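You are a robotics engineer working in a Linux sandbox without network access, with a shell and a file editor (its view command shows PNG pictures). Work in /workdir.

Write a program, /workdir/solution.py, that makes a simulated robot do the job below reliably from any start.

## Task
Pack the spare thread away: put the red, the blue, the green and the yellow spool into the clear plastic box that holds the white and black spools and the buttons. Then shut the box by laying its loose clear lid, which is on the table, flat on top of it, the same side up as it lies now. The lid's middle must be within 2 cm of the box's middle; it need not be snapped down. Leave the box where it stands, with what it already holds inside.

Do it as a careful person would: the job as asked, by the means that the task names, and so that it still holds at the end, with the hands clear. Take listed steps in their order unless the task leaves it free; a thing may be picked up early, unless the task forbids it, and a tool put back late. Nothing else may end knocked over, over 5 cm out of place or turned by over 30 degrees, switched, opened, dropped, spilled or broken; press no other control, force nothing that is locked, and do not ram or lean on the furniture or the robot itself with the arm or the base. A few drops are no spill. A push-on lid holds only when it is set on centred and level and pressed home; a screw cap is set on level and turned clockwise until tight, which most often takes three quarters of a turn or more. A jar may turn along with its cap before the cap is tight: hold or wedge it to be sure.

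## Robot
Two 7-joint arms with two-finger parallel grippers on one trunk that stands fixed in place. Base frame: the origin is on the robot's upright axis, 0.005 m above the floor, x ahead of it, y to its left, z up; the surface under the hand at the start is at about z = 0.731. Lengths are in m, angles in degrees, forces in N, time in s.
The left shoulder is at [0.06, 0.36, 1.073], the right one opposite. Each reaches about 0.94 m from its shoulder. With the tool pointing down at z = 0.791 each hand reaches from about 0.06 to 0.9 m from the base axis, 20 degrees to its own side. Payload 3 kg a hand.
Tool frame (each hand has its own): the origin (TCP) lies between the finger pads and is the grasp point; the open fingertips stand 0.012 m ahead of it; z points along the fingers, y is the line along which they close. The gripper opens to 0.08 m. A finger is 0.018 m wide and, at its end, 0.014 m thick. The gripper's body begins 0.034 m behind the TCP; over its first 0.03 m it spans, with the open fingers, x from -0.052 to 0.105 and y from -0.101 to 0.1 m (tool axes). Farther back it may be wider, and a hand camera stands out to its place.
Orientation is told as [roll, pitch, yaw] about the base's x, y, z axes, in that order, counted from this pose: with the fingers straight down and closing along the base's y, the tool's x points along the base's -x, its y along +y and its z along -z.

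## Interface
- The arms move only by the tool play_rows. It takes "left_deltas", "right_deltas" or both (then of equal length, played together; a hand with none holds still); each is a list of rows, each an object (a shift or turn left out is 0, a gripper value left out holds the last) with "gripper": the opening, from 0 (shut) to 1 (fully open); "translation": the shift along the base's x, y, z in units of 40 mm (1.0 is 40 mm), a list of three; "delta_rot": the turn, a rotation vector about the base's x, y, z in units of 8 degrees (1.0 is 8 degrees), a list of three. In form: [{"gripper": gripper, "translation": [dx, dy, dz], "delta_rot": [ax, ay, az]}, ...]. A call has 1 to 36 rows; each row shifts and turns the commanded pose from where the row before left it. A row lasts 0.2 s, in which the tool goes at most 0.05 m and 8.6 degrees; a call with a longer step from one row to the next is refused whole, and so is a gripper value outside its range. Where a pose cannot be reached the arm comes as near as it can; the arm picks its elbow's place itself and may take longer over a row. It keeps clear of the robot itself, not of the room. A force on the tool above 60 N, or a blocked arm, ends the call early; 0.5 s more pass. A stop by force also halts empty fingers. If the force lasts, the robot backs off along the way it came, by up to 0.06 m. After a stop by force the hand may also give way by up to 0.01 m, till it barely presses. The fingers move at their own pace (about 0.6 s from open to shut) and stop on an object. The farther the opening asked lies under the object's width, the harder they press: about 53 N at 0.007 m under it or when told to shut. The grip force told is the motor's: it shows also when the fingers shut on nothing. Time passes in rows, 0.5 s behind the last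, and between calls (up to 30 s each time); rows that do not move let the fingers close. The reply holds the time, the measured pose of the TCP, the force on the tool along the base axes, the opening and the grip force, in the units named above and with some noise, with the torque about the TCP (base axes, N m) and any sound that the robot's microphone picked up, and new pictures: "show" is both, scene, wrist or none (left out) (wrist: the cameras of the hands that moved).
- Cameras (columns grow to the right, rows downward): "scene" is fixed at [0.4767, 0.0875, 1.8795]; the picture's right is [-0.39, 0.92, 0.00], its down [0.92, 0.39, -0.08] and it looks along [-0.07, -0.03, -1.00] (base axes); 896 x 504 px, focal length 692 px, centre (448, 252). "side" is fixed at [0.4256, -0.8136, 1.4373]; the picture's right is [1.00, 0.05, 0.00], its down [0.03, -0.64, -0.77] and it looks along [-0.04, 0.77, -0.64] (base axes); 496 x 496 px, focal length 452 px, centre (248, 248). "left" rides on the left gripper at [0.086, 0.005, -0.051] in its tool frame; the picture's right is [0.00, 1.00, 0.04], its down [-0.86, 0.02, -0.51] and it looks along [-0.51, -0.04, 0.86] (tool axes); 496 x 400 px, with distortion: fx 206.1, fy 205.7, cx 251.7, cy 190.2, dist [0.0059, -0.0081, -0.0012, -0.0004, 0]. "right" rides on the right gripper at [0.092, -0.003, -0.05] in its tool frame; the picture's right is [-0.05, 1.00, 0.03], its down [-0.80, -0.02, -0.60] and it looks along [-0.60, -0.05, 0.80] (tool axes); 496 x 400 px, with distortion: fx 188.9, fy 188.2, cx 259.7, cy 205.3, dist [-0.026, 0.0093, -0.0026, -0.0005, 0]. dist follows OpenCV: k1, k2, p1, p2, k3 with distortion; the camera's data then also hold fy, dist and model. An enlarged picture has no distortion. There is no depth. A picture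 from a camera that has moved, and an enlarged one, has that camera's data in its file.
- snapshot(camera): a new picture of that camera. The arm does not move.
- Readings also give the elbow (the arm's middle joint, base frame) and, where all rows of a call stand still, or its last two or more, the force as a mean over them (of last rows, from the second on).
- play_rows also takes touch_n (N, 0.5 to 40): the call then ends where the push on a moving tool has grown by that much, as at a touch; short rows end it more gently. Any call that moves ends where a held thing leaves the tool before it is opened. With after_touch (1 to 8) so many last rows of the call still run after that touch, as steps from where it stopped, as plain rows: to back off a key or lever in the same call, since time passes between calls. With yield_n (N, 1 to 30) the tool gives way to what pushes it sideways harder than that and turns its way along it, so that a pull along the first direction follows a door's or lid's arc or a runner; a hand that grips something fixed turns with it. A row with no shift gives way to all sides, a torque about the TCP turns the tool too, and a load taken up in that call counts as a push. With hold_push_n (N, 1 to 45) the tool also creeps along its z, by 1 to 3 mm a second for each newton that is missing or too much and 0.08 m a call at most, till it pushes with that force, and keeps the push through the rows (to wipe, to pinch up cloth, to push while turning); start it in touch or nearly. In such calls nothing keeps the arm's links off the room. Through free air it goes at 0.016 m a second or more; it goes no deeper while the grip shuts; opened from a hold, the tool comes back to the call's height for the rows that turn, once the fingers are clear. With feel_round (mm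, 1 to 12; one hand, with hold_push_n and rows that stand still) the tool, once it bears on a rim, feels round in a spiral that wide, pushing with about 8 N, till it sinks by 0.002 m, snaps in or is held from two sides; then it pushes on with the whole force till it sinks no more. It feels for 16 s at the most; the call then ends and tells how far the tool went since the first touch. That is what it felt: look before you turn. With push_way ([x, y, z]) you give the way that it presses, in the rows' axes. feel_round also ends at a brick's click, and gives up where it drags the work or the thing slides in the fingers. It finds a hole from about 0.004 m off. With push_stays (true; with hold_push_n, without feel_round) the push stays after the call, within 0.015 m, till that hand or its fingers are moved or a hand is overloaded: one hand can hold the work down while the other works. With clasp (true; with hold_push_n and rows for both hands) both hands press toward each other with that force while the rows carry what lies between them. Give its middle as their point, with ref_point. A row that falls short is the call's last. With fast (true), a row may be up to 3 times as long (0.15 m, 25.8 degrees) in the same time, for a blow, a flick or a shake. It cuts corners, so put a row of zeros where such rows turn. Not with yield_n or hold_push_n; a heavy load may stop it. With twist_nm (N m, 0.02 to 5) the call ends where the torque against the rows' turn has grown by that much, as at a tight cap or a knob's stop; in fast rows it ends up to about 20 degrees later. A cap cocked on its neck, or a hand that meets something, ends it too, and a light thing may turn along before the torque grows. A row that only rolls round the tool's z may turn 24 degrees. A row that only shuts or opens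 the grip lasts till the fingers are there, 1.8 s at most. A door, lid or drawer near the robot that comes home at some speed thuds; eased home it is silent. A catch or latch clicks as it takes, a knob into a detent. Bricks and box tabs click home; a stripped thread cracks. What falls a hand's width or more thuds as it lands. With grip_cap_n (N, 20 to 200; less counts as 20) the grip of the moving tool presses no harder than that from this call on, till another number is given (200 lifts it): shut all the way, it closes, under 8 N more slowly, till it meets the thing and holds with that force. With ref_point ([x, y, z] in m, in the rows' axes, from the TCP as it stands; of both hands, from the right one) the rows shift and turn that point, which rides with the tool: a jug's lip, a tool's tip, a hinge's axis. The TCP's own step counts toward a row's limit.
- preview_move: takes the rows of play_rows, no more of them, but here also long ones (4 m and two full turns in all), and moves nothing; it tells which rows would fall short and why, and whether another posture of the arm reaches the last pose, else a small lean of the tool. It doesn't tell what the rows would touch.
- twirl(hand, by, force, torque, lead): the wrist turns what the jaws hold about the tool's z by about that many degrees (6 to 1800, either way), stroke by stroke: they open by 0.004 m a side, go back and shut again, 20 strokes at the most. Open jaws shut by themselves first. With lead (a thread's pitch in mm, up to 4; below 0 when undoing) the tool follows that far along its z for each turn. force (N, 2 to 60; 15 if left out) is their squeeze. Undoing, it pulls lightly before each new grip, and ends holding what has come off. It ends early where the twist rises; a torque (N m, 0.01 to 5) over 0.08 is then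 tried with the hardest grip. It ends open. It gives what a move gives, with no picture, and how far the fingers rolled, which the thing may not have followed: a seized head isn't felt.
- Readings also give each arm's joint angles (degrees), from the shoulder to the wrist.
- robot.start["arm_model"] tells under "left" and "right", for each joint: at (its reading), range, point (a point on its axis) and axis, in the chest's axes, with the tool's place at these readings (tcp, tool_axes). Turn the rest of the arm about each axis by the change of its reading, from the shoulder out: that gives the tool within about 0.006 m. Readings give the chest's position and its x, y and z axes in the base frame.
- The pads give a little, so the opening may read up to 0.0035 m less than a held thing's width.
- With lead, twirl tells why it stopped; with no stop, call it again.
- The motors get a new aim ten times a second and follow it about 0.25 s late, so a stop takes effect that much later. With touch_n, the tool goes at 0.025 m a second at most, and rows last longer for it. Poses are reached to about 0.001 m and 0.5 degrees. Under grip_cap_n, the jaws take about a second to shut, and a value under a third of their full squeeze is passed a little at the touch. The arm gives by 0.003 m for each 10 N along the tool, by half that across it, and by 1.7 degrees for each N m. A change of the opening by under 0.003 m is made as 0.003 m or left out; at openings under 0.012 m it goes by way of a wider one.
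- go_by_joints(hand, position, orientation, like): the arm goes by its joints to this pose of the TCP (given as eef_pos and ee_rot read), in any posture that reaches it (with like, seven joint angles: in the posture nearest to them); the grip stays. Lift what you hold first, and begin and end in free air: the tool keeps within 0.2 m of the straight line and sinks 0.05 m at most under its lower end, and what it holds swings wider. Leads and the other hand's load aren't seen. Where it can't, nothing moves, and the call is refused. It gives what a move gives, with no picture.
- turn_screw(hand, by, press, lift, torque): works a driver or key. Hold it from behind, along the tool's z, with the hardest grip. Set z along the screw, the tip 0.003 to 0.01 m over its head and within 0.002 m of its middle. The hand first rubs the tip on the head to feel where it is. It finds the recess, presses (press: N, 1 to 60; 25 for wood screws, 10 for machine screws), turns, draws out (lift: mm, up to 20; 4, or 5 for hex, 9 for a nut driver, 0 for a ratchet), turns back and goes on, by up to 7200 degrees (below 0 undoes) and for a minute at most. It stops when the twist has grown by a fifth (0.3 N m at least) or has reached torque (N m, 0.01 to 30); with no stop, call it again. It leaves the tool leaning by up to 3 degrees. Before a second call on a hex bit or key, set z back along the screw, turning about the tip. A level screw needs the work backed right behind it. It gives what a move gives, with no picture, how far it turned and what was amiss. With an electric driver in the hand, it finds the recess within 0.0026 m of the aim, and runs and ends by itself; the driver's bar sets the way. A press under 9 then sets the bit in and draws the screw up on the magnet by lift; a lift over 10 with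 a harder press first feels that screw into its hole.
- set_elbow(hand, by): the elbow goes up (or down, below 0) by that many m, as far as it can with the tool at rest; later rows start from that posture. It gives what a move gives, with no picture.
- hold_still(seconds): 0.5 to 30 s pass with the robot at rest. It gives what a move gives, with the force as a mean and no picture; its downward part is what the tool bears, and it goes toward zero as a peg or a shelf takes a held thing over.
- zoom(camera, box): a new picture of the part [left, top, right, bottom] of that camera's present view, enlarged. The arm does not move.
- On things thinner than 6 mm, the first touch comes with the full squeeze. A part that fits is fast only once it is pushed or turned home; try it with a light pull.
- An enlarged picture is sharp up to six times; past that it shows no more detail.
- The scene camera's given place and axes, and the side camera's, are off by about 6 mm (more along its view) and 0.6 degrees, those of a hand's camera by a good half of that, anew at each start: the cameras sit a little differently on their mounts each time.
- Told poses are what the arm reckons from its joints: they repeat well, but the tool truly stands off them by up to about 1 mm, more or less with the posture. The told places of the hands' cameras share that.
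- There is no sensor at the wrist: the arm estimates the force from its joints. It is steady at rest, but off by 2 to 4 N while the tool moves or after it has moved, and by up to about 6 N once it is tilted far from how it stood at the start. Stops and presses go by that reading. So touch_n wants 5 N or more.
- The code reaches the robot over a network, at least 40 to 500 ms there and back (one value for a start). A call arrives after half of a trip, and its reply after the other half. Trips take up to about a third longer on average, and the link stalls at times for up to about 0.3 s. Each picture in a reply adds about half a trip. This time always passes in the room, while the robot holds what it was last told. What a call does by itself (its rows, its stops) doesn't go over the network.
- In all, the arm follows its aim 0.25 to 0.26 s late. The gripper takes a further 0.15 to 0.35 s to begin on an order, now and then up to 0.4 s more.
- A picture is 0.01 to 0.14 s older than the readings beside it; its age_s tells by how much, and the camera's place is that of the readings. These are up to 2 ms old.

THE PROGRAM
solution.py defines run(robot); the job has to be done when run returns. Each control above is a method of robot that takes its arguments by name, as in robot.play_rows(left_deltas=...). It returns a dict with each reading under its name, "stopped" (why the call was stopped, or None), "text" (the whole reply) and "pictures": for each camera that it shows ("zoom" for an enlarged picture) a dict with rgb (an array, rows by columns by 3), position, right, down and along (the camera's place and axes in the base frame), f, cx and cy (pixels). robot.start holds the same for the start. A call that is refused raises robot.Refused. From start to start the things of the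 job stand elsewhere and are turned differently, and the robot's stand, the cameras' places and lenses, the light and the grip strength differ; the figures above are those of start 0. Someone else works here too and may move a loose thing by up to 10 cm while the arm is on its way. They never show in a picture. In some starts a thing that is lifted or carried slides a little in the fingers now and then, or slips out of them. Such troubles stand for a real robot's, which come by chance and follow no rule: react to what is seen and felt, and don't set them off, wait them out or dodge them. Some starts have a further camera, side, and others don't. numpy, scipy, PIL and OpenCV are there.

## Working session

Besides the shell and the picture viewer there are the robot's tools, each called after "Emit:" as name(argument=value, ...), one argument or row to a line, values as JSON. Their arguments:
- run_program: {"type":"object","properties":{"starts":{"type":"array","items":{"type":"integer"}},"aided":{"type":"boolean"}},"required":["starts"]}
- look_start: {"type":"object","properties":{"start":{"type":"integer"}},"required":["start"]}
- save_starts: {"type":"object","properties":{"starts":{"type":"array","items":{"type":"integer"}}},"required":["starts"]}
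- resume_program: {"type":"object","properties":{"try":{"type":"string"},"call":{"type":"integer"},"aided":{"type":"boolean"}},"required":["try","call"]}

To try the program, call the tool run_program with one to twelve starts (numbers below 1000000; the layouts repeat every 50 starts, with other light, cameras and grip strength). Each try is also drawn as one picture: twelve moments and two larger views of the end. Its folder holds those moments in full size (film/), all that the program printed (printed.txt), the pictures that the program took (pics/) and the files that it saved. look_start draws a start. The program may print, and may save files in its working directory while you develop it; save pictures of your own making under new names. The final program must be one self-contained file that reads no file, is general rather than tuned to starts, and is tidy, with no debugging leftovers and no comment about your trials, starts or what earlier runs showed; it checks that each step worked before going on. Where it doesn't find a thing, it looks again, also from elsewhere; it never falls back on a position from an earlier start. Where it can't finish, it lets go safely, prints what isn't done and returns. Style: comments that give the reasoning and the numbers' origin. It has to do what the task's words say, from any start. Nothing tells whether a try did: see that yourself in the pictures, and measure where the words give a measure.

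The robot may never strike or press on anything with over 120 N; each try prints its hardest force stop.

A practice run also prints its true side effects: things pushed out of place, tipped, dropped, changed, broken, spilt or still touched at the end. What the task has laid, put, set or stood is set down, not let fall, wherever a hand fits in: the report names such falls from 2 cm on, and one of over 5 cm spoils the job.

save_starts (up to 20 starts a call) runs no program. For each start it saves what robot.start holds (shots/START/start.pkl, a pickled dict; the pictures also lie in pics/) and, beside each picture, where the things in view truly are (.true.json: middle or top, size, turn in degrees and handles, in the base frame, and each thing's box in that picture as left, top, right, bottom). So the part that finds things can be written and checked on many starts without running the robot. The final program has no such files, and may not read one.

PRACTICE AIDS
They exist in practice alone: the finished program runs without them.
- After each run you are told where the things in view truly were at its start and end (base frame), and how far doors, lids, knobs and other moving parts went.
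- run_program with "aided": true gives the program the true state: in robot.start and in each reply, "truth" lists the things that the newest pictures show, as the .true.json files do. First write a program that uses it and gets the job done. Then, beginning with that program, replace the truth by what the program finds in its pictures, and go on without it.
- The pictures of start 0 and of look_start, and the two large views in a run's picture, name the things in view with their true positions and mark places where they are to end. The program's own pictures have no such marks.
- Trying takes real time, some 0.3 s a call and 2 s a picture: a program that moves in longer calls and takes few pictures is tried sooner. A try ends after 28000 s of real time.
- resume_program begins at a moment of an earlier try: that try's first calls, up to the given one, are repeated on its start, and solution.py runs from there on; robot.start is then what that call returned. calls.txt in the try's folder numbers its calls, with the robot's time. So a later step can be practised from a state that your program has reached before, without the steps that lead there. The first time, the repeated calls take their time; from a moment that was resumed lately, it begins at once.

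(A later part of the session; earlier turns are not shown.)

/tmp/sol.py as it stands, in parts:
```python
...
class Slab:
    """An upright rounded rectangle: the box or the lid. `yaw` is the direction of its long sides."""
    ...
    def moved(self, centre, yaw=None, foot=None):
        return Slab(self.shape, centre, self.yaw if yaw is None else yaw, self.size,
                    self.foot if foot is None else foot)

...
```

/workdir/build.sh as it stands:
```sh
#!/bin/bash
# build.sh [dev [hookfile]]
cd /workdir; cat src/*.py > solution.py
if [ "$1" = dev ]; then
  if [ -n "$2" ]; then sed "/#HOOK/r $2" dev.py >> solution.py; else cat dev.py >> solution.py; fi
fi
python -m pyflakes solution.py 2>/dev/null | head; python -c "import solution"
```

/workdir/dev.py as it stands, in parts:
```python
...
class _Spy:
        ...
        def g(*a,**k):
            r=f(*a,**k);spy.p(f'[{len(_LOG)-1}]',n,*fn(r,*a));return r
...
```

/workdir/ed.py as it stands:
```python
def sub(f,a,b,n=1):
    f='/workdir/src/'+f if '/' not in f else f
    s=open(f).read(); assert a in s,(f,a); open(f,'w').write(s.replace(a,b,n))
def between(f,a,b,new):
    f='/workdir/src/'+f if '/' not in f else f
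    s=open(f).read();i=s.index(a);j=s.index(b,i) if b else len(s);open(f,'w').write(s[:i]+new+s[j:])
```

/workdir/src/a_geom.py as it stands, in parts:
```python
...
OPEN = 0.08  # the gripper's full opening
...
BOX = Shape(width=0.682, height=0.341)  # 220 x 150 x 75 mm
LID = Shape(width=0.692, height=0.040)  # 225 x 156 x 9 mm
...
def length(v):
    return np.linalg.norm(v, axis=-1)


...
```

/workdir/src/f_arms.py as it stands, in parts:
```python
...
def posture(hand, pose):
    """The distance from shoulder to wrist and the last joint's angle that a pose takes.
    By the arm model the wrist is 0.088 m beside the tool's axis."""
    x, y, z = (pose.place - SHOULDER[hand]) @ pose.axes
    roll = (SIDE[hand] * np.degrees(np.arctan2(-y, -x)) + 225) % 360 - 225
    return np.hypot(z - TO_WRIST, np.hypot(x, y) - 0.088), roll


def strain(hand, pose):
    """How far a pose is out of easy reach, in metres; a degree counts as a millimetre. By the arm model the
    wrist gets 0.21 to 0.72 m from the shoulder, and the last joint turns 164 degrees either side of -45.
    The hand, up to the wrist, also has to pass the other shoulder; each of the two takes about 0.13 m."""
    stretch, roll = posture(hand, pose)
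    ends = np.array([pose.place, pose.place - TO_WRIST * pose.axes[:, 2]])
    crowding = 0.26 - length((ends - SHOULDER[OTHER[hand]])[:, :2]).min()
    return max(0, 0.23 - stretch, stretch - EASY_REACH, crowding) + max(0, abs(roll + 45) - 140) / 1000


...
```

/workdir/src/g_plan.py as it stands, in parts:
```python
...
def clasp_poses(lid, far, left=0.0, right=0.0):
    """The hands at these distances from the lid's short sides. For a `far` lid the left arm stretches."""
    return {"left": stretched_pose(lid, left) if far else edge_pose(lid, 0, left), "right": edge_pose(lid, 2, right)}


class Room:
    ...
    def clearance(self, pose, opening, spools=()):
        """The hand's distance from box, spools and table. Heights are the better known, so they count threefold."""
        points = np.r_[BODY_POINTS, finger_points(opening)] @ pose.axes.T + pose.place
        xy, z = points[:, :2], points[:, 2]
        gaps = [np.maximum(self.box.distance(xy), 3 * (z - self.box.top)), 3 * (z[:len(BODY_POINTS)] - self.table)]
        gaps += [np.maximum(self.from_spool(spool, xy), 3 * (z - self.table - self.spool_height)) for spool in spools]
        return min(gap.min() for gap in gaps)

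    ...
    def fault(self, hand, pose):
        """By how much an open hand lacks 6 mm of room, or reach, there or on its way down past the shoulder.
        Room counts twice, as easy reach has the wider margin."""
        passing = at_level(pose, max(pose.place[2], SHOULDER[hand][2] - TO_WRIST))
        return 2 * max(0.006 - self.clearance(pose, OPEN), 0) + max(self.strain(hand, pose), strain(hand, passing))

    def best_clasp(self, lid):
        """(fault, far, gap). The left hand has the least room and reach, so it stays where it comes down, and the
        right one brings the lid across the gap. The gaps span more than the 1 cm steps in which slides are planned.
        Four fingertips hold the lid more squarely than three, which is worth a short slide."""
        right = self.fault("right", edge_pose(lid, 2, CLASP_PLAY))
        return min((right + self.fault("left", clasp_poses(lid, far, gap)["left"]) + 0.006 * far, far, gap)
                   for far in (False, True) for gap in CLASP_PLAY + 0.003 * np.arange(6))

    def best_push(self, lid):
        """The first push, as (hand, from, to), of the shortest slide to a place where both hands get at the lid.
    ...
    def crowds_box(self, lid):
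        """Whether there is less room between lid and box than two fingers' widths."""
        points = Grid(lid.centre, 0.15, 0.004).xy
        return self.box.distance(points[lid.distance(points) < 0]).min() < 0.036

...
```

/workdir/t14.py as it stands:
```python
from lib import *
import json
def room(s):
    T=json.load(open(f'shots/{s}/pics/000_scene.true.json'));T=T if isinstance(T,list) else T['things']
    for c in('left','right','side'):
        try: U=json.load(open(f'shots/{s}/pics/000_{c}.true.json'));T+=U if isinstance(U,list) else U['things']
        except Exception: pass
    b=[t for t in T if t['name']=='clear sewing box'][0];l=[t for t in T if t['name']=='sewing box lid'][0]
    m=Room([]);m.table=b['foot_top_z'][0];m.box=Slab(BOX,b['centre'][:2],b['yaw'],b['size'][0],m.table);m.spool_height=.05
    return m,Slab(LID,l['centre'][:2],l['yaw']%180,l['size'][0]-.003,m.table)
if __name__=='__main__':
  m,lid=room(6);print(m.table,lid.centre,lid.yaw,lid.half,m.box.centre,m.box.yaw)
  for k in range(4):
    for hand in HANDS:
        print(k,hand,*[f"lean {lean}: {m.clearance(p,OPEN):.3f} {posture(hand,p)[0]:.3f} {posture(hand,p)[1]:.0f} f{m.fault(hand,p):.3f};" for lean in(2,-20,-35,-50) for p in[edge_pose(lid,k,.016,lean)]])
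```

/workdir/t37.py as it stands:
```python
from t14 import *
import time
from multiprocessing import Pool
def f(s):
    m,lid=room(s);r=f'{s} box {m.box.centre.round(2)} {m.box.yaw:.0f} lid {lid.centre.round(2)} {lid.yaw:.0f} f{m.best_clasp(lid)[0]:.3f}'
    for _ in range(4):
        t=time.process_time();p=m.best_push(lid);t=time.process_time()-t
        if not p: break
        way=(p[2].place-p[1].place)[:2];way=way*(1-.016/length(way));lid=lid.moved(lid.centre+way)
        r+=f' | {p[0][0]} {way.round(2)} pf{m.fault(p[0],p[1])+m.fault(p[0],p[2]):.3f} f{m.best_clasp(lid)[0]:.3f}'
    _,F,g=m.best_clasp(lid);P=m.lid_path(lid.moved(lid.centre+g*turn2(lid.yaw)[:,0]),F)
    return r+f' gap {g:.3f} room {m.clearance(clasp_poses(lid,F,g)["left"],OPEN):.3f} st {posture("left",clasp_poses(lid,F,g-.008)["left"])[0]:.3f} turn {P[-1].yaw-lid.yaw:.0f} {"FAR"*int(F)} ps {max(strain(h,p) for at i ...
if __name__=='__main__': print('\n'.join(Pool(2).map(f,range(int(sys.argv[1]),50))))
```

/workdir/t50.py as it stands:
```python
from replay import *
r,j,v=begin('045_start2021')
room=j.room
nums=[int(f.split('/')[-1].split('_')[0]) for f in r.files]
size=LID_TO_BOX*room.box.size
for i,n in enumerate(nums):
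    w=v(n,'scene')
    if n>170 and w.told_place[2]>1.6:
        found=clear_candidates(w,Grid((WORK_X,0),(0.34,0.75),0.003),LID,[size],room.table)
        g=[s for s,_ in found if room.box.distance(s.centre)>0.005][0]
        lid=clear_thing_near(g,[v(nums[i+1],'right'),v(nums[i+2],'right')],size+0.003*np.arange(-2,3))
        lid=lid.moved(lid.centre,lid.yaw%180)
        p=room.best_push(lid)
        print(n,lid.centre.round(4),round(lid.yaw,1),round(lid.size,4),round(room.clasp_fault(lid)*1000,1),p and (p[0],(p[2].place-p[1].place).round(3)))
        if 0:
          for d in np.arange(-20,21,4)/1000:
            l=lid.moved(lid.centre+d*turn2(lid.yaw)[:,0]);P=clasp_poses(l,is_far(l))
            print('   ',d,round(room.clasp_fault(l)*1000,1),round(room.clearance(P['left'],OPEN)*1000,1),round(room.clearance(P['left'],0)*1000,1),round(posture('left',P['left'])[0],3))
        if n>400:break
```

Emit:
run_program(
  starts=[2021],
  aided=true,
)

```text
start 2021: the program crashed; ended at 359 s after 115 calls; force stops 0; side effects: none; picture: runs/046_start2021/film.png
truly, at the start (base frame, m): thread spool middle [0.412, 0.357, 0.76], turned -101.0 degrees; clear sewing box middle [0.51, -0.098, 0.772], turned -85.0 degrees; thread spool middle [0.432, 0.144, 0.76], turned 29.0 degrees; thread spool middle [0.408, 0.241, 0.76], turned 119.0 degrees; thread spool middle [0.561, 0.39, 0.76], turned -114.0 degrees; sewing box lid middle [0.42, -0.393, 0.74], turned -92.0 degrees; thread spool middle [0.53, -0.096, 0.763], turned -85.0 degrees; thread spool middle [0.473, -0.062, 0.763], turned -85.0 degrees; coat button middle [0.528, -0.14, 0.741], turned -85.0 degrees; coat button middle [0.531, -0.172, 0.741], turned -85.0 degrees; coat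 button middle [0.485, -0.143, 0.741], turned -85.0 degrees; coat button middle [0.487, -0.175, 0.741], turned -85.0 degrees; cleaning brush middle [0.708, -0.046, 0.743], turned 8.0 degrees; cross-head screwdriver middle [0.748, 0.002, 0.741], turned -2.0 degrees; star screwdriver middle [0.731, 0.029, 0.741], turned -1.0 degrees; scrap circuit board middle [0.692, 0.267, 0.74], turned -86.0 degrees
truly, at the end (base frame, m): thread spool middle [0.412, 0.357, 0.76], turned -101.0 degrees; clear sewing box middle [0.51, -0.098, 0.772], turned -85.0 degrees; thread spool middle [0.432, 0.144, 0.76], turned 29.0 degrees; thread spool middle [0.408, 0.241, 0.76], turned 119.0 degrees; thread spool middle [0.561, 0.39, 0.76], turned -114.0 degrees; sewing box lid middle [0.42, -0.393, 0.74], turned -92.0 degrees; coat button middle [0.487, -0.175, 0.741], turned -85.0 degrees; coat button middle [0.531, -0.172, 0.741], turned -85.0 degrees; coat button middle [0.485, -0.143, 0.741], turned -85.0 degrees; coat button middle [0.528, -0.14, 0.741], turned -85.0 degrees; thread spool middle [0.53, -0.096, 0.763], turned -85.0 degrees; black test lead plug middle [0.699, -0.33, 0.772], turned -92.0 degrees; thread spool middle [0.473, -0.062, 0.763], turned -85.0 degrees; red test lead plug middle [0.698, -0.361, 0.772], turned -92.0 degrees; multimeter dial middle [0.75, -0.348, 0.768], turned to 0.0 degrees (shut 0.0, open 100.0); multimeter middle [0.752, -0.348, 0.75], turned -92.0 degrees
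truly, parts that move: multimeter dial turns from 0 (shut) to 100 (open) degrees: 0 at the start, 0 to 0 on the way, 0 at the end
True 0.34  -0.3:ok/0.270 -0.36:ok/0.227 -0.42:NOleft /0.193 -0.46:NOleft /0.178 -0.5:NOleft /0.172
True 0.38  -0.3:ok/0.297 -0.36:ok/0.258 -0.42:NOleft /0.229 -0.46:NOleft /0.217 -0.5:NOleft /0.212
True 0.42  -0.3:ok/0.326 -0.36:ok/0.292 -0.42:ok/0.266 -0.46:NOleft /0.256 -0.5:NOleft /0.252
True 0.45  -0.3:ok/0.350 -0.36:ok/0.318 -0.42:ok/0.295 -0.46:ok/0.286 -0.5:ok/0.282
True 0.48  -0.3:ok/0.375 -0.36:ok/0.345 -0.42:ok/0.324 -0.46:ok/0.315 -0.5:ok/0.312
False 0.34  -0.3:ok/0.348 -0.36:ok/0.317 -0.42:ok/0.296 -0.46:ok/0.288 -0.5:ok/0.285
False 0.38  -0.3:ok/0.382 -0.36:ok/0.354 -0.42:ok/0.335 -0.46:ok/0.327
False 0.42  -0.3:ok/0.416 -0.36:ok/0.391 -0.42:ok/0.374 -0.46:ok/0.367
False 0.45 
False 0.48 
Traceback (most recent call last):
  File "solution.py", line 1475, in run
    try: _run(spy)
              ^^^
NameError: name 'spy' is not defined. Did you mean: '_Spy'?

Traceback (most recent call last):
  File "solution.py", line 1478, in run
    spy.p('END cpu',round(_tm.process_time()-t0))
    ^^^
NameError: name 'spy' is not defined. Did you mean: '_Spy'?
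```

```bash
cd /workdir && python - <<'E'
from ed import sub
sub('src/f_arms.py','each of the two takes about 0.13 m','each of the two takes about 0.14 m')
sub('src/f_arms.py','crowding = 0.26 -','crowding = 0.28 -')
E
./build.sh; python t37.py 0 | grep -E "FAR|\||ps 0.0(0[3-9]|[1-9])"; cat > t52.py <<'E'
# planner with noisy pushes and moved lids: does it settle, and where?
from t14 import *
from multiprocessing import Pool
def f(a):
    s,k=a;g=np.random.default_rng(s*100+k)
    m,lid=room(s);sc=g.uniform(.95,1.05)
    m.box=Slab(BOX,m.box.centre+g.normal(0,.003,2),m.box.yaw,m.box.size*sc,m.table)
    lid=Slab(LID,lid.centre+g.normal(0,.003,2),lid.yaw,lid.size*sc,m.table)
    if k:
        d=g.uniform(-1,1,2)*[.05,.09];d[0]=max(d[0],-.02);l=lid.moved(lid.centre+d,lid.yaw+g.normal(0,5))
        if not m.crowds_box(l): lid=l
    r=f'{s}/{k} lid {lid.centre.round(2)}'
    for n in range(7):
        seen=lid.moved(lid.centre+g.normal(0,.0005,2),lid.yaw+g.normal(0,.2))
        p=m.best_push(seen)
        if not p: break
        way=(p[2].place-p[1].place)[:2];way=way*(1-(.016+g.normal(0,.002))/length(way));lid=lid.moved(lid.centre+way,lid.yaw+g.normal(0,.3))
        r+=f' | {p[0][0]} {way.round(2)} pf{m.fault(p[0],p[1])+m.fault(p[0],p[2]):.3f}'
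    ft,F,gp=m.best_clasp(seen);L=clasp_poses(seen,F,gp)["left"]
    return n,ft,r+f' f{ft:.3f} gap {gp:.3f} room {m.clearance(L,OPEN):.3f} st {posture("left",L)[0]:.3f} {"FAR"*int(F)}'
if __name__=='__main__':
    R=Pool(2).map(f,[(s,k) for s in range(50) for k in range(4)])
    print(np.bincount([r[0] for r in R]))
    for n,ft,r in R:
        if n>2 or ft>.007: print(n,r)
E
python t52.py
```

```text
1 box [ 0.48 -0.06] 78 lid [ 0.41 -0.4 ] 86 f0.006 | r [-0.   -0.05] pf0.000 f0.000 gap 0.014 room 0.014 st 0.670 turn -8  ps 0.000 1.2s
2 box [0.47 0.06] -178 lid [ 0.35 -0.38] 84 f0.000 gap 0.014 room 0.090 st 0.581 turn 98  ps 0.003 0.9s
3 box [0.42 0.03] -9 lid [ 0.33 -0.35] 86 f0.019 | l [-0.   -0.04] pf0.000 f0.000 gap 0.014 room 0.085 st 0.583 turn 85  ps 0.003 0.8s
4 box [0.49 0.1 ] -94 lid [ 0.35 -0.37] 86 f0.000 gap 0.014 room 0.125 st 0.598 turn 0  ps 0.006 0.7s
6 box [ 0.41 -0.02] -122 lid [ 0.34 -0.33] 86 f0.069 | r [ 0.04 -0.  ] pf0.006 f0.051 | r [-0.01 -0.08] pf0.001 f0.000 gap 0.014 room 0.008 st 0.631 turn -28  ps 0.000 0.7s
8 box [ 0.43 -0.07] 7 lid [ 0.38 -0.36] 91 f0.031 | r [ 0.   -0.05] pf0.000 f0.000 gap 0.014 room 0.010 st 0.639 turn 96  ps 0.000 0.8s
11 box [ 0.55 -0.04] 6 lid [ 0.5  -0.36] 94 f0.006 | r [ 0.   -0.02] pf0.000 f0.000 gap 0.014 room 0.013 st 0.673 turn 92  ps 0.000 1.1s
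17 box [0.47 0.01] -61 lid [ 0.47 -0.28] 96 f0.040 | r [ 0.01 -0.09] pf0.000 f0.000 gap 0.014 room 0.012 st 0.654 turn 23  ps 0.000 1.0s
18 box [0.67 0.08] -87 lid [ 0.58 -0.44] 93 f0.006 | r [-0.    0.06] pf0.000 f0.000 gap 0.026 room 0.077 st 0.694 turn 0  ps 0.000 1.0s
20 box [0.51 0.01] 84 lid [ 0.44 -0.3 ] 88 f0.006 gap 0.014 room 0.013 st 0.523 turn -4 FAR ps 0.000 1.0s
21 box [ 0.51 -0.1 ] -85 lid [ 0.42 -0.39] 88 f0.017 | r [ 0.02 -0.  ] pf0.000 f0.034 | r [-0.   -0.02] pf0.000 f0.006 gap 0.014 room 0.006 st 0.620 turn 7 FAR ps 0.000 0.9s
32 box [ 0.55 -0.08] 81 lid [ 0.56 -0.47] 95 f0.006 gap 0.014 room 0.027 st 0.697 turn -14 FAR ps 0.000 1.0s
41 box [0.47 0.02] -167 lid [ 0.45 -0.29] 90 f0.006 | r [ 0.   -0.03] pf0.001 f0.000 gap 0.014 room 0.006 st 0.599 turn 103  ps 0.000 1.2s
43 box [ 0.53 -0.05] 177 lid [ 0.5  -0.46] 88 f0.006 | r [0.   0.02] pf0.000 f0.000 gap 0.029 room 0.036 st 0.695 turn 89  ps 0.000 0.8s
44 box [ 0.63 -0.08] 70 lid [ 0.64 -0.41] 97 f0.019 gap 0.026 room 0.005 st 0.708 turn -27 FAR ps 0.000 0.8s
[136  56   7   1]
1 3/3 lid [ 0.31 -0.37] | l [-0.01 -0.07] pf0.013 f0.009 gap 0.029 room 0.117 st 0.599 
3 6/1 lid [ 0.35 -0.32] | r [ 0.02 -0.  ] pf0.000 | r [ 0.01 -0.  ] pf0.000 | r [-0.  -0.1] pf0.002 f0.000 gap 0.014 room 0.007 st 0.621 
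0 21/0 lid [ 0.42 -0.39] f0.008 gap 0.029 room 0.005 st 0.574 FAR
0 44/0 lid [ 0.63 -0.41] f0.018 gap 0.017 room 0.005 st 0.699 FAR
1 44/2 lid [ 0.67 -0.49] | r [-0.01  0.1 ] pf0.000 f0.032 gap 0.017 room 0.005 st 0.714 FAR
1 44/3 lid [ 0.67 -0.38] | r [ 0.   -0.01] pf0.000 f0.047 gap 0.014 room -0.003 st 0.714 FAR
```

```bash
cd /workdir && ./build.sh && awk 'length>120' solution.py; cmp <(cat src/*.py) solution.py; grep -n "is_far\|clasp_fault" solution.py
```

```text
(no output)
```

Emit:
run_program(
  starts=[3044,3021,3020,3018,3043,3011,3041,3001,3008,3032,3007,3023],
)

```text
start 3044: the program ran to its end; ended at 404 s after 227 calls; force stops 0; side effects: none; picture: runs/047_start3044/film.png
truly, at the start (base frame, m): thread spool middle [0.55, 0.185, 0.767], turned 50.0 degrees; clear sewing box middle [0.63, -0.075, 0.779], turned 70.0 degrees; thread spool middle [0.622, 0.359, 0.767], turned -10.0 degrees; thread spool middle [0.615, 0.317, 0.767], turned -73.0 degrees; thread spool middle [0.69, 0.23, 0.767], turned -145.0 degrees; sewing box lid middle [0.641, -0.41, 0.747], turned -83.0 degrees; thread spool middle [0.611, -0.068, 0.771], turned 70.0 degrees; thread spool middle [0.649, -0.122, 0.771], turned 70.0 degrees; coat button middle [0.631, -0.029, 0.748], turned 70.0 degrees; scrap circuit board middle [0.784, 0.367, 0.748], turned -76.0 degrees; scrap tray middle [0.797, 0.313, 0.757], turned -76.0 degrees; scrap circuit board middle [0.797, 0.314, 0.748], turned -76.0 degrees; coat button middle [0.672, -0.043, 0.748], turned 70.0 degrees; coat button middle [0.641, 0.001, 0.748], turned 70.0 degrees; scrap circuit board middle [0.81, 0.262, 0.748], turned -76.0 degrees; coat button middle [0.682, -0.013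, 0.748], turned 70.0 degrees
truly, at the end (base frame, m): thread spool middle [0.647, -0.058, 0.771], turned -9.0 degrees; clear sewing box middle [0.628, -0.074, 0.779], turned 72.0 degrees; thread spool middle [0.605, -0.014, 0.771], turned 11.0 degrees; thread spool middle [0.593, -0.118, 0.771], turned -162.0 degrees; thread spool middle [0.655, -0.022, 0.771], turned -164.0 degrees; sewing box lid middle [0.628, -0.074, 0.816], turned -108.0 degrees
truly, parts that move: kitchen scale tare button slides from 0 (shut) to 2 (open) mm: -0 at the start, -0 to -0 on the way, -0 at the end; multimeter dial turns from 0 (shut) to 100 (open) degrees: 0 at the start, 0 to 0 on the way, 0 at the end

start 3021: the program ran to its end; ended at 524 s after 247 calls; force stops 1, the hardest at 60 N; side effects: none; picture: runs/047_start3021/film.png
truly, at the start (base frame, m): thread spool middle [0.412, 0.357, 0.76], turned -101.0 degrees; clear sewing box middle [0.51, -0.098, 0.772], turned -85.0 degrees; thread spool middle [0.432, 0.144, 0.76], turned 29.0 degrees; thread spool middle [0.408, 0.241, 0.76], turned 119.0 degrees; thread spool middle [0.561, 0.39, 0.76], turned -114.0 degrees; sewing box lid middle [0.42, -0.393, 0.74], turned -92.0 degrees; scrap circuit board middle [0.684, 0.375, 0.74], turned -86.0 degrees; thread spool middle [0.53, -0.096, 0.763], turned -85.0 degrees; scrap tray middle [0.688, 0.32, 0.75], turned -86.0 degrees; scrap circuit board middle [0.688, 0.321, 0.74], turned -86.0 degrees; thread spool middle [0.473, -0.062, 0.763], turned -85.0 degrees; coat button middle [0.528, -0.14, 0.741], turned -85.0 degrees; coat button middle [0.531, -0.172, 0.741], turned -85.0 degrees; scrap circuit board middle [0.692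, 0.267, 0.74], turned -86.0 degrees; coat button middle [0.485, -0.143, 0.741], turned -85.0 degrees; coat button middle [0.487, -0.175, 0.741], turned -85.0 degrees
truly, at the end (base frame, m): thread spool middle [0.509, -0.027, 0.763], turned -152.0 degrees; clear sewing box middle [0.509, -0.096, 0.772], turned -85.0 degrees; thread spool middle [0.549, -0.044, 0.763], turned -60.0 degrees; thread spool middle [0.519, -0.062, 0.763], turned 149.0 degrees; thread spool middle [0.487, -0.116, 0.763], turned -93.0 degrees; sewing box lid middle [0.509, -0.096, 0.809], turned -85.0 degrees; pen middle [0.126, 0.864, 0.924], turned 8.0 degrees
truly, parts that move: multimeter dial turns from 0 (shut) to 100 (open) degrees: 0 at the start, 0 to 0 on the way, 0 at the end; kitchen scale tare button slides from 0 (shut) to 2 (open) mm: -0 at the start, -0 to -0 on the way, -0 at the end; sim card drawer slides from 0 (shut) to 97 (open) mm: 0 at the start, 0 to 0 on the way, 0 at the end
Looking again: a move was stopped: stopped in row 6 (right hand): the force on the tool passed its limit at 60 N (the readings are from after the stop); the commanded pose is now the measured one

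start 3020: the program ran to its end; ended at 426 s after 224 calls; force stops 0; side effects: none; picture: runs/047_start3020/film.png
truly, at the start (base frame, m): thread spool middle [0.612, 0.476, 0.751], turned 84.0 degrees; clear sewing box middle [0.509, 0.012, 0.765], turned 84.0 degrees; thread spool middle [0.536, 0.39, 0.751], turned 56.0 degrees; thread spool middle [0.474, 0.482, 0.751], turned -11.0 degrees; thread spool middle [0.528, 0.448, 0.751], turned -140.0 degrees; sewing box lid middle [0.436, -0.302, 0.733], turned -92.0 degrees; thread spool middle [0.539, -0.03, 0.755], turned 84.0 degrees; thread spool middle [0.49, 0.014, 0.755], turned 84.0 degrees; coat button middle [0.543, 0.052, 0.734], turned 84.0 degrees; coat button middle [0.546, 0.083, 0.734], turned 84.0 degrees; coat button middle [0.5, 0.056, 0.734], turned 84.0 degrees; small steel dish middle [0.717, -0.051, 0.742], turned -98.0 degrees; coat button middle [0.503, 0.088, 0.734], turned 84.0 degrees; cleaning brush middle [0.733, 0.025, 0.737], turned 2.0 degrees; cross-head screwdriver middle [0.722, 0.076, 0.734], turned -13.0 degrees; star screwdriver middle [0.74, 0.12, 0.734], turned -1.0 degrees
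truly, at the end (base frame, m): thread spool middle [0.493, -0.022, 0.755], turned 63.0 degrees; clear sewing box middle [0.508, 0.011, 0.765], turned 84.0 degrees; thread spool middle [0.47, 0.063, 0.755], turned 86.0 degrees; thread spool middle [0.493, -0.058, 0.755], turned -77.0 degrees; thread spool middle [0.523, 0.026, 0.755], turned -90.0 degrees; sewing box lid middle [0.508, 0.011, 0.802], turned -96.0 degrees; pen middle [0.075, 1.008, 0.917], turned -39.0 degrees
truly, parts that move: multimeter dial turns from 0 (shut) to 100 (open) degrees: 0 at the start, 0 to 0 on the way, 0 at the end; kitchen scale tare button slides from 0 (shut) to 2 (open) mm: -0 at the start, -0 to -0 on the way, -0 at the end

start 3018: the program ran to its end; ended at 438 s after 240 calls; force stops 0; side effects: none; picture: runs/047_start3018/film.png
truly, at the start (base frame, m): thread spool middle [0.53, 0.124, 0.823], turned 70.0 degrees; clear sewing box middle [0.673, 0.083, 0.834], turned -87.0 degrees; thread spool middle [0.546, 0.389, 0.823], turned -172.0 degrees; thread spool middle [0.561, 0.446, 0.823], turned 27.0 degrees; thread spool middle [0.662, 0.378, 0.823], turned -68.0 degrees; sewing box lid middle [0.581, -0.441, 0.8], turned -87.0 degrees; coat button middle [0.645, 0.0, 0.801], turned -87.0 degrees; coat button middle [0.692, 0.002, 0.801], turned -87.0 degrees; coat button middle [0.643, 0.034, 0.801], turned -87.0 degrees; coat button middle [0.69, 0.037, 0.801], turned -87.0 degrees; thread spool middle [0.693, 0.083, 0.828], turned -87.0 degrees; thread spool middle [0.634, 0.122, 0.828], turned -87.0 degrees; cross-head screwdriver middle [0.866, 0.005, 0.801], turned 12.0 degrees; small steel dish middle [0.89, -0.149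, 0.81], turned -62.0 degrees; cleaning brush middle [0.907, -0.048, 0.804], turned 35.0 degrees; black test lead plug middle [0.873, -0.349, 0.834], turned -87.0 degrees
truly, at the end (base frame, m): thread spool middle [0.628, 0.062, 0.828], turned 61.0 degrees; clear sewing box middle [0.672, 0.083, 0.834], turned -88.0 degrees; thread spool middle [0.679, 0.155, 0.828], turned 140.0 degrees; thread spool middle [0.719, 0.031, 0.828], turned 58.0 degrees; thread spool middle [0.687, 0.121, 0.828], turned -78.0 degrees; sewing box lid middle [0.672, 0.083, 0.874], turned -87.0 degrees
truly, parts that move: multimeter dial turns from 0 (shut) to 100 (open) degrees: 0 at the start, 0 to 0 on the way, 0 at the end; kitchen scale tare button slides from 0 (shut) to 2 (open) mm: -0 at the start, -0 to -0 on the way, -0 at the end

start 3043: the program ran to its end; ended at 450 s after 243 calls; force stops 0; side effects: none; picture: runs/047_start3043/film.png
truly, at the start (base frame, m): thread spool middle [0.512, 0.171, 0.809], turned -148.0 degrees; clear sewing box middle [0.531, -0.052, 0.823], turned 177.0 degrees; thread spool middle [0.62, 0.265, 0.809], turned 168.0 degrees; thread spool middle [0.612, 0.399, 0.809], turned 150.0 degrees; thread spool middle [0.619, 0.349, 0.809], turned -8.0 degrees; sewing box lid middle [0.497, -0.455, 0.789], turned -92.0 degrees; thread spool middle [0.53, -0.072, 0.813], turned 177.0 degrees; thread spool middle [0.574, -0.018, 0.813], turned 177.0 degrees; coat button middle [0.484, -0.065, 0.79], turned 177.0 degrees; coat button middle [0.45, -0.063, 0.79], turned 177.0 degrees; coat button middle [0.486, -0.019, 0.79], turned 177.0 degrees; coat button middle [0.452, -0.017, 0.79], turned 177.0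 degrees
truly, at the end (base frame, m): thread spool middle [0.514, -0.036, 0.813], turned -149.0 degrees; clear sewing box middle [0.531, -0.052, 0.823], turned 177.0 degrees; thread spool middle [0.511, -0.002, 0.813], turned 139.0 degrees; thread spool middle [0.586, -0.067, 0.813], turned 153.0 degrees; thread spool middle [0.575, -0.099, 0.813], turned -54.0 degrees; sewing box lid middle [0.531, -0.052, 0.863], turned -3.0 degrees
truly, parts that move: multimeter dial turns from 0 (shut) to 100 (open) degrees: 0 at the start, 0 to 0 on the way, 0 at the end

start 3011: the program ran to its end; ended at 467 s after 244 calls; force stops 0; side effects: none; picture: runs/047_start3011/film.png
truly, at the start (base frame, m): thread spool middle [0.429, 0.205, 0.755], turned 6.0 degrees; clear sewing box middle [0.551, -0.036, 0.769], turned 6.0 degrees; thread spool middle [0.549, 0.23, 0.755], turned -63.0 degrees; thread spool middle [0.498, 0.265, 0.755], turned 134.0 degrees; thread spool middle [0.593, 0.379, 0.755], turned 56.0 degrees; sewing box lid middle [0.505, -0.36, 0.737], turned -86.0 degrees; black test lead plug middle [0.777, -0.265, 0.769], turned -86.0 degrees; red test lead plug middle [0.779, -0.296, 0.769], turned -86.0 degrees; thread spool middle [0.516, -0.073, 0.759], turned 6.0 degrees; coat button middle [0.598, -0.06, 0.738], turned 6.0 degrees; coat button middle [0.63, -0.057, 0.738], turned 6.0 degrees; thread spool middle [0.549, -0.016, 0.759], turned 6.0 degrees; multimeter dial middle [0.829, -0.276, 0.765], turned to 0.0 degrees (shut 0.0, open 100.0); coat button middle [0.594, -0.017, 0.738], turned 6.0 degrees; coat button middle [0.626, -0.013, 0.738], turned 6.0 degrees; black test lead middle [0.822, -0.17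, 0.738]
truly, at the end (base frame, m): thread spool middle [0.57, -0.044, 0.759], turned 16.0 degrees; clear sewing box middle [0.551, -0.035, 0.769], turned 5.0 degrees; thread spool middle [0.574, -0.078, 0.759], turned -94.0 degrees; thread spool middle [0.503, 0.003, 0.759], turned 115.0 degrees; thread spool middle [0.489, -0.032, 0.759], turned 86.0 degrees; sewing box lid middle [0.551, -0.035, 0.806], turned 5.0 degrees
truly, parts that move: multimeter dial turns from 0 (shut) to 100 (open) degrees: 0 at the start, 0 to 0 on the way, 0 at the end

start 3041: the program ran to its end; ended at 479 s after 243 calls; force stops 0; side effects: none; picture: runs/047_start3041/film.png
truly, at the start (base frame, m): thread spool middle [0.432, 0.234, 0.756], turned 113.0 degrees; clear sewing box middle [0.473, 0.017, 0.769], turned -167.0 degrees; thread spool middle [0.603, 0.504, 0.756], turned 177.0 degrees; thread spool middle [0.519, 0.512, 0.756], turned -105.0 degrees; thread spool middle [0.527, 0.281, 0.756], turned 95.0 degrees; sewing box lid middle [0.446, -0.294, 0.737], turned -90.0 degrees; lid middle [0.871, -0.01, 0.847], turned -52.0 degrees; thread spool middle [0.503, 0.058, 0.76], turned -167.0 degrees; thread spool middle [0.477, -0.002, 0.76], turned -167.0 degrees; small steel dish middle [0.776, -0.029, 0.746], turned -90.0 degrees; cleaning brush middle [0.771, 0.051, 0.741], turned 28.0 degrees; cross-head screwdriver middle [0.739, 0.112, 0.738], turned -2.0 degrees; star screwdriver middle [0.739, 0.139, 0.738], turned 1.0 degrees; isopropyl alcohol bottle middle [0.871, -0.01, 0.792], turned -52.0 degrees; black test lead middle [0.773, -0.133, 0.738]; black test lead plug middle [0.722, -0.221, 0.769], turned -90.0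 degrees
truly, at the end (base frame, m): thread spool middle [0.436, -0.034, 0.76], turned 93.0 degrees; clear sewing box middle [0.473, 0.016, 0.769], turned -167.0 degrees; thread spool middle [0.455, 0.026, 0.76], turned 144.0 degrees; thread spool middle [0.539, 0.033, 0.76], turned -74.0 degrees; thread spool middle [0.522, -0.011, 0.76], turned 89.0 degrees; sewing box lid middle [0.473, 0.016, 0.806], turned 13.0 degrees
truly, parts that move: multimeter dial turns from 0 (shut) to 100 (open) degrees: 0 at the start, 0 to 0 on the way, 0 at the end; kitchen scale tare button slides from 0 (shut) to 2 (open) mm: -0 at the start, -0 to -0 on the way, -0 at the end; soldering station switch turns from 0 (shut) to 16 (open) degrees: -0 at the start, -0 to -0 on the way, -0 at the end; heat dial turns from 0 (shut) to 100 (open) degrees: 0 at the start, 0 to 0 on the way, 0 at the end

start 3001: the program ran to its end; ended at 488 s after 242 calls; force stops 0; side effects: none; picture: runs/047_start3001/film.png
truly, at the start (base frame, m): thread spool middle [0.432, 0.376, 0.827], turned -69.0 degrees; clear sewing box middle [0.482, -0.062, 0.842], turned 78.0 degrees; thread spool middle [0.626, 0.388, 0.827], turned -62.0 degrees; thread spool middle [0.47, 0.183, 0.827], turned -169.0 degrees; thread spool middle [0.563, 0.375, 0.827], turned 37.0 degrees; sewing box lid middle [0.414, -0.395, 0.807], turned -94.0 degrees; small steel dish middle [0.748, -0.131, 0.818], turned -46.0 degrees; lid middle [0.954, -0.087, 0.928], turned -139.0 degrees; thread spool middle [0.51, -0.11, 0.832], turned 78.0 degrees; black test lead plug middle [0.72, -0.336, 0.842], turned -94.0 degrees; black test lead middle [0.794, -0.244, 0.808]; cleaning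 brush middle [0.808, -0.045, 0.812], turned -6.0 degrees; cross-head screwdriver middle [0.736, 0.014, 0.808], turned -15.0 degrees; red test lead plug middle [0.717, -0.37, 0.842], turned -94.0 degrees; multimeter dial middle [0.774, -0.357, 0.838], turned to 0.0 degrees (shut 0.0, open 100.0); loudspeaker middle [0.867, -0.107, 0.805], turned -84.0 degrees
truly, at the end (base frame, m): thread spool middle [0.456, -0.137, 0.832], turned -129.0 degrees; clear sewing box middle [0.482, -0.062, 0.842], turned 78.0 degrees; thread spool middle [0.444, -0.01, 0.832], turned -43.0 degrees; thread spool middle [0.426, -0.106, 0.832], turned -110.0 degrees; thread spool middle [0.501, -0.07, 0.832], turned 37.0 degrees; sewing box lid middle [0.484, -0.062, 0.885], turned -102.0 degrees
truly, parts that move: multimeter dial turns from 0 (shut) to 100 (open) degrees: 0 at the start, 0 to 0 on the way, 0 at the end; kitchen scale tare button slides from 0 (shut) to 2 (open) mm: -0 at the start, -0 to -0 on the way, -0 at the end

start 3008: the program ran to its end; ended at 502 s after 239 calls; force stops 0; side effects: none; picture: runs/047_start3008/film.png
truly, at the start (base frame, m): thread spool middle [0.46, 0.266, 0.748], turned 23.0 degrees; clear sewing box middle [0.429, -0.068, 0.761], turned 7.0 degrees; thread spool middle [0.542, 0.268, 0.748], turned 18.0 degrees; thread spool middle [0.529, 0.325, 0.748], turned -12.0 degrees; thread spool middle [0.503, 0.217, 0.748], turned -22.0 degrees; sewing box lid middle [0.381, -0.358, 0.729], turned -89.0 degrees; black test lead plug middle [0.652, -0.279, 0.761], turned -89.0 degrees; coat button middle [0.507, -0.086, 0.73], turned 7.0 degrees; coat button middle [0.475, -0.091, 0.73], turned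 7.0 degrees; red test lead plug middle [0.653, -0.31, 0.761], turned -89.0 degrees; scrap tray middle [0.677, 0.337, 0.739], turned -91.0 degrees; coat button middle [0.501, -0.044, 0.73], turned 7.0 degrees; scrap circuit board middle [0.675, 0.284, 0.73], turned -91.0 degrees; scrap circuit board middle [0.677, 0.338, 0.73], turned -91.0 degrees; thread spool middle [0.395, -0.106, 0.752], turned 7.0 degrees; thread spool middle [0.426, -0.049, 0.752], turned 7.0 degrees
truly, at the end (base frame, m): thread spool middle [0.452, -0.077, 0.752], turned 23.0 degrees; clear sewing box middle [0.43, -0.068, 0.761], turned 8.0 degrees; thread spool middle [0.454, -0.111, 0.752], turned -14.0 degrees; thread spool middle [0.378, -0.062, 0.752], turned 8.0 degrees; thread spool middle [0.388, -0.029, 0.752], turned -32.0 degrees; sewing box lid middle [0.43, -0.068, 0.798], turned 7.0 degrees
truly, parts that move: kitchen scale tare button slides from 0 (shut) to 2 (open) mm: -0 at the start, -0 to -0 on the way, -0 at the end; multimeter dial turns from 0 (shut) to 100 (open) degrees: 0 at the start, 0 to 0 on the way, 0 at the end

start 3032: the program ran to its end; ended at 414 s after 222 calls; force stops 0; side effects: none; picture: runs/047_start3032/film.png
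truly, at the start (base frame, m): thread spool middle [0.474, 0.449, 0.832], turned -163.0 degrees; clear sewing box middle [0.548, -0.08, 0.847], turned 81.0 degrees; thread spool middle [0.515, 0.102, 0.832], turned -38.0 degrees; thread spool middle [0.623, 0.444, 0.832], turned 39.0 degrees; thread spool middle [0.579, 0.246, 0.832], turned -112.0 degrees; sewing box lid middle [0.556, -0.466, 0.812], turned -85.0 degrees; thread spool middle [0.578, -0.128, 0.837], turned 81.0 degrees; thread spool middle [0.527, -0.077, 0.837], turned 81.0 degrees; coat button middle [0.587, -0.038, 0.813], turned 81.0 degrees; coat button middle [0.54, -0.03, 0.813], turned 81.0 degrees; coat button middle [0.593, -0.003, 0.813], turned 81.0 degrees; coat button middle [0.545, 0.004, 0.813], turned 81.0 degrees; small steel dish middle [0.834, -0.152, 0.822], turned -89.0 degrees; cleaning brush middle [0.836, -0.06, 0.816], turned 20.0 degrees; cross-head screwdriver middle [0.859, 0.001, 0.813], turned 5.0 degrees; black test lead plug middle [0.852, -0.361, 0.847], turned -85.0 degrees
truly, at the end (base frame, m): thread spool middle [0.526, -0.158, 0.837], turned 140.0 degrees; clear sewing box middle [0.553, -0.079, 0.847], turned 82.0 degrees; thread spool middle [0.521, -0.122, 0.837], turned -6.0 degrees; thread spool middle [0.569, -0.085, 0.837], turned 28.0 degrees; thread spool middle [0.507, -0.03, 0.837], turned -72.0 degrees; sewing box lid middle [0.553, -0.079, 0.888], turned -98.0 degrees
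truly, parts that move: multimeter dial turns from 0 (shut) to 100 (open) degrees: 0 at the start, 0 to 0 on the way, 0 at the end; kitchen scale tare button slides from 0 (shut) to 2 (open) mm: -0 at the start, -0 to -0 on the way, -0 at the end

start 3007: the program ran to its end; ended at 441 s after 222 calls; force stops 0; side effects: none; picture: runs/047_start3007/film.png
truly, at the start (base frame, m): thread spool middle [0.474, 0.146, 0.85], turned 171.0 degrees; clear sewing box middle [0.454, -0.054, 0.864], turned 93.0 degrees; thread spool middle [0.415, 0.227, 0.85], turned 170.0 degrees; thread spool middle [0.462, 0.301, 0.85], turned 97.0 degrees; thread spool middle [0.353, 0.302, 0.85], turned 157.0 degrees; sewing box lid middle [0.345, -0.468, 0.829], turned -94.0 degrees; thread spool middle [0.494, -0.095, 0.854], turned 93.0 degrees; thread spool middle [0.433, -0.056, 0.854], turned 93.0 degrees; small steel dish middle [0.684, -0.191, 0.839], turned -69.0 degrees; coat button middle [0.484, -0.004, 0.83], turned 93.0 degrees; coat button middle [0.436, -0.007, 0.83], turned 93.0 degrees; coat button middle [0.482, 0.031, 0.83], turned 93.0 degrees; cleaning brush middle [0.725, -0.093, 0.833], turned 9.0 degrees; coat button middle [0.434, 0.029, 0.83], turned 93.0 degrees; cross-head screwdriver middle [0.726, -0.038, 0.83], turned -4.0 degrees; star screwdriver middle [0.701, -0.008, 0.83], turned -3.0 degrees
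truly, at the end (base frame, m): thread spool middle [0.404, -0.001, 0.854], turned 80.0 degrees; clear sewing box middle [0.455, -0.054, 0.864], turned 93.0 degrees; thread spool middle [0.44, -0.094, 0.854], turned -168.0 degrees; thread spool middle [0.471, -0.035, 0.854], turned 32.0 degrees; thread spool middle [0.448, -0.13, 0.854], turned 127.0 degrees; sewing box lid middle [0.452, -0.055, 0.908], turned -87.0 degrees
truly, parts that move: kitchen scale tare button slides from 0 (shut) to 2 (open) mm: -0 at the start, -0 to -0 on the way, -0 at the end; multimeter dial turns from 0 (shut) to 100 (open) degrees: 0 at the start, 0 to 0 on the way, 0 at the end

start 3023: the program ran to its end; ended at 396 s after 219 calls; force stops 0; side effects: none; picture: runs/047_start3023/film.png
truly, at the start (base frame, m): thread spool middle [0.544, 0.335, 0.806], turned 133.0 degrees; clear sewing box middle [0.468, 0.217, 0.82], turned -10.0 degrees; thread spool middle [0.38, 0.368, 0.806], turned -127.0 degrees; thread spool middle [0.554, 0.443, 0.806], turned -137.0 degrees; thread spool middle [0.431, 0.423, 0.806], turned 11.0 degrees; sewing box lid middle [0.357, -0.37, 0.786], turned -94.0 degrees; thread spool middle [0.422, 0.188, 0.81], turned -10.0 degrees; thread spool middle [0.472, 0.237, 0.81], turned -10.0 degrees; coat button middle [0.509, 0.178, 0.787], turned -10.0 degrees; coat button middle [0.542, 0.173, 0.787], turned -10.0 degrees; coat button middle [0.517, 0.224, 0.787], turned -10.0 degrees; scrap circuit board middle [0.691, 0.457, 0.787], turned -81.0 degrees; coat button middle [0.55, 0.219, 0.787], turned -10.0 degrees; scrap tray middle [0.7, 0.398, 0.797], turned -81.0 degrees
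truly, at the end (base frame, m): thread spool middle [0.425, 0.271, 0.81], turned 93.0 degrees; clear sewing box middle [0.471, 0.216, 0.82], turned -10.0 degrees; thread spool middle [0.416, 0.237, 0.81], turned -119.0 degrees; thread spool middle [0.524, 0.256, 0.81], turned 152.0 degrees; thread spool middle [0.482, 0.198, 0.81], turned -49.0 degrees; sewing box lid middle [0.471, 0.216, 0.86], turned 171.0 degrees
truly, parts that move: multimeter dial turns from 0 (shut) to 100 (open) degrees: 0 at the start, 0 to 0 on the way, 0 at the end
```

```bash
cd /workdir && sed -n 160,250p runs/047_start3021/calls.txt | awk '{printf "%s:%s:%s %s ",$1,$2,substr($4,1,4),$5}'; grep -v "s [a-z_]*$" runs/047_start3021/calls.txt; ls runs/047_start3021 runs/047_start3021/film; sed -i "s/045_start2021/047_start3021/; s/room.clasp_fault(lid)/room.best_clasp(lid)[0]/" t50.py; python t50.py 2>&1 | head -8
```

```text
160:334.8:zoom  161:339.4:play  162:344.9:play  163:346.1:play  164:348.1:play  165:349.8:play  166:354.0:go_b  167:358.8:go_b  168:360.1:hold  169:360.4:zoom  170:362.1:go_b  171:363.4:hold  172:363.7:zoom  173:371.2:go_b  174:371.5:zoom  175:375.7:go_b  176:377.0:hold  177:377.3:zoom  178:378.8:go_b  179:380.1:hold  180:380.4:zoom  181:383.9:play  182:386.7:go_b  183:388.5:play  184:391.5:play  185:398.4:play  186:399.4:play  187:400.4:play  188:404.3:play  189:405.9:play  190:408.2:play  191:412.1:go_b  192:412.4:zoom  193:416.2:go_b  194:417.6:hold  195:417.9:zoom  196:419.3:go_b  197:420.6:hold  198:420.9:zoom  199:424.0:play  200:427.6:go_b  201:429.2:play  202:433.7:go_b  203:435.1:play  204:436.4:hold  205:436.7:zoom  206:438.1:hold  207:438.4:zoom  208:440.9:play  209:442.2:hold  210:442.5:zoom  211:443.9:hold  212:444.2:zoom  213:448.0:play  214:454.8:play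  215:455.7:play  216:458.7:play  217:465.5:play  218:466.6:play  219:467.9:hold  220:472.1:play  221:473.1:play  222:474.1:play  223:477.8:play  224:479.9:play  225:482.3:play  226:484.2:play  227:485.9:play  228:487.8:play  229:489.6:play  230:491.4:play  231:493.2:play  232:495.0:play  233:496.9:play  234:498.7:play  235:499.0:zoom  236:501.5:play  237:503.7:play  238:506.7:play  239:508.5:play  240:511.2:go_b  241:513.2:go_b  242:514.5:hold  243:514.7:zoom  244:516.5:go_b  245:517.8:hold  246:518.1:zoom  247:523.7:go_b  runs/047_start3021:
calls.txt
film
film.png
pics
printed.txt
solution.py

runs/047_start3021/film:
00_0s.png
01_25s.png
02_51s.png
03_76s.png
04_107s.png
05_141s.png
06_170s.png
07_217s.png
08_269s.png
09_345s.png
10_428s.png
11_524s.png
cal (np.float64(0.7353705389018085), [91, 55, 84, 44, 90, 53, 91, 45, 27, 103, 22, 97, 30, 95, 22, 75])
{'scene': [0.29, -0.05, 0.43, -4.46, -2.67, 15.87], 'left': [0.22, -0.14, -0.25, -0.63, 0.6, -0.04], 'right': [-0.34, -0.01, -0.36, -1.25, -0.42, 3.25]}
[ 0.50994474 -0.09585172] 94.62444881660251 0.21241787403410875 0.8078050339474395 0.049468857405742694 [Spool(colour=None, xy=array([ 0.47362027, -0.06110704]), axis=None), Spool(colour=None, xy=array([ 0.53025817, -0.09514277]), axis=None)]
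210 [ 0.421  -0.3926] 87.8 0.2181 15.8 ('right', array([-0.003, -0.086,  0.   ]))
230 [ 0.4195 -0.4623] 88.0 0.2182 6.6 None
Traceback (most recent call last):
  File "/workdir/t50.py", line 12, in <module>
    lid=lid.moved(lid.centre,lid.yaw%180)
```

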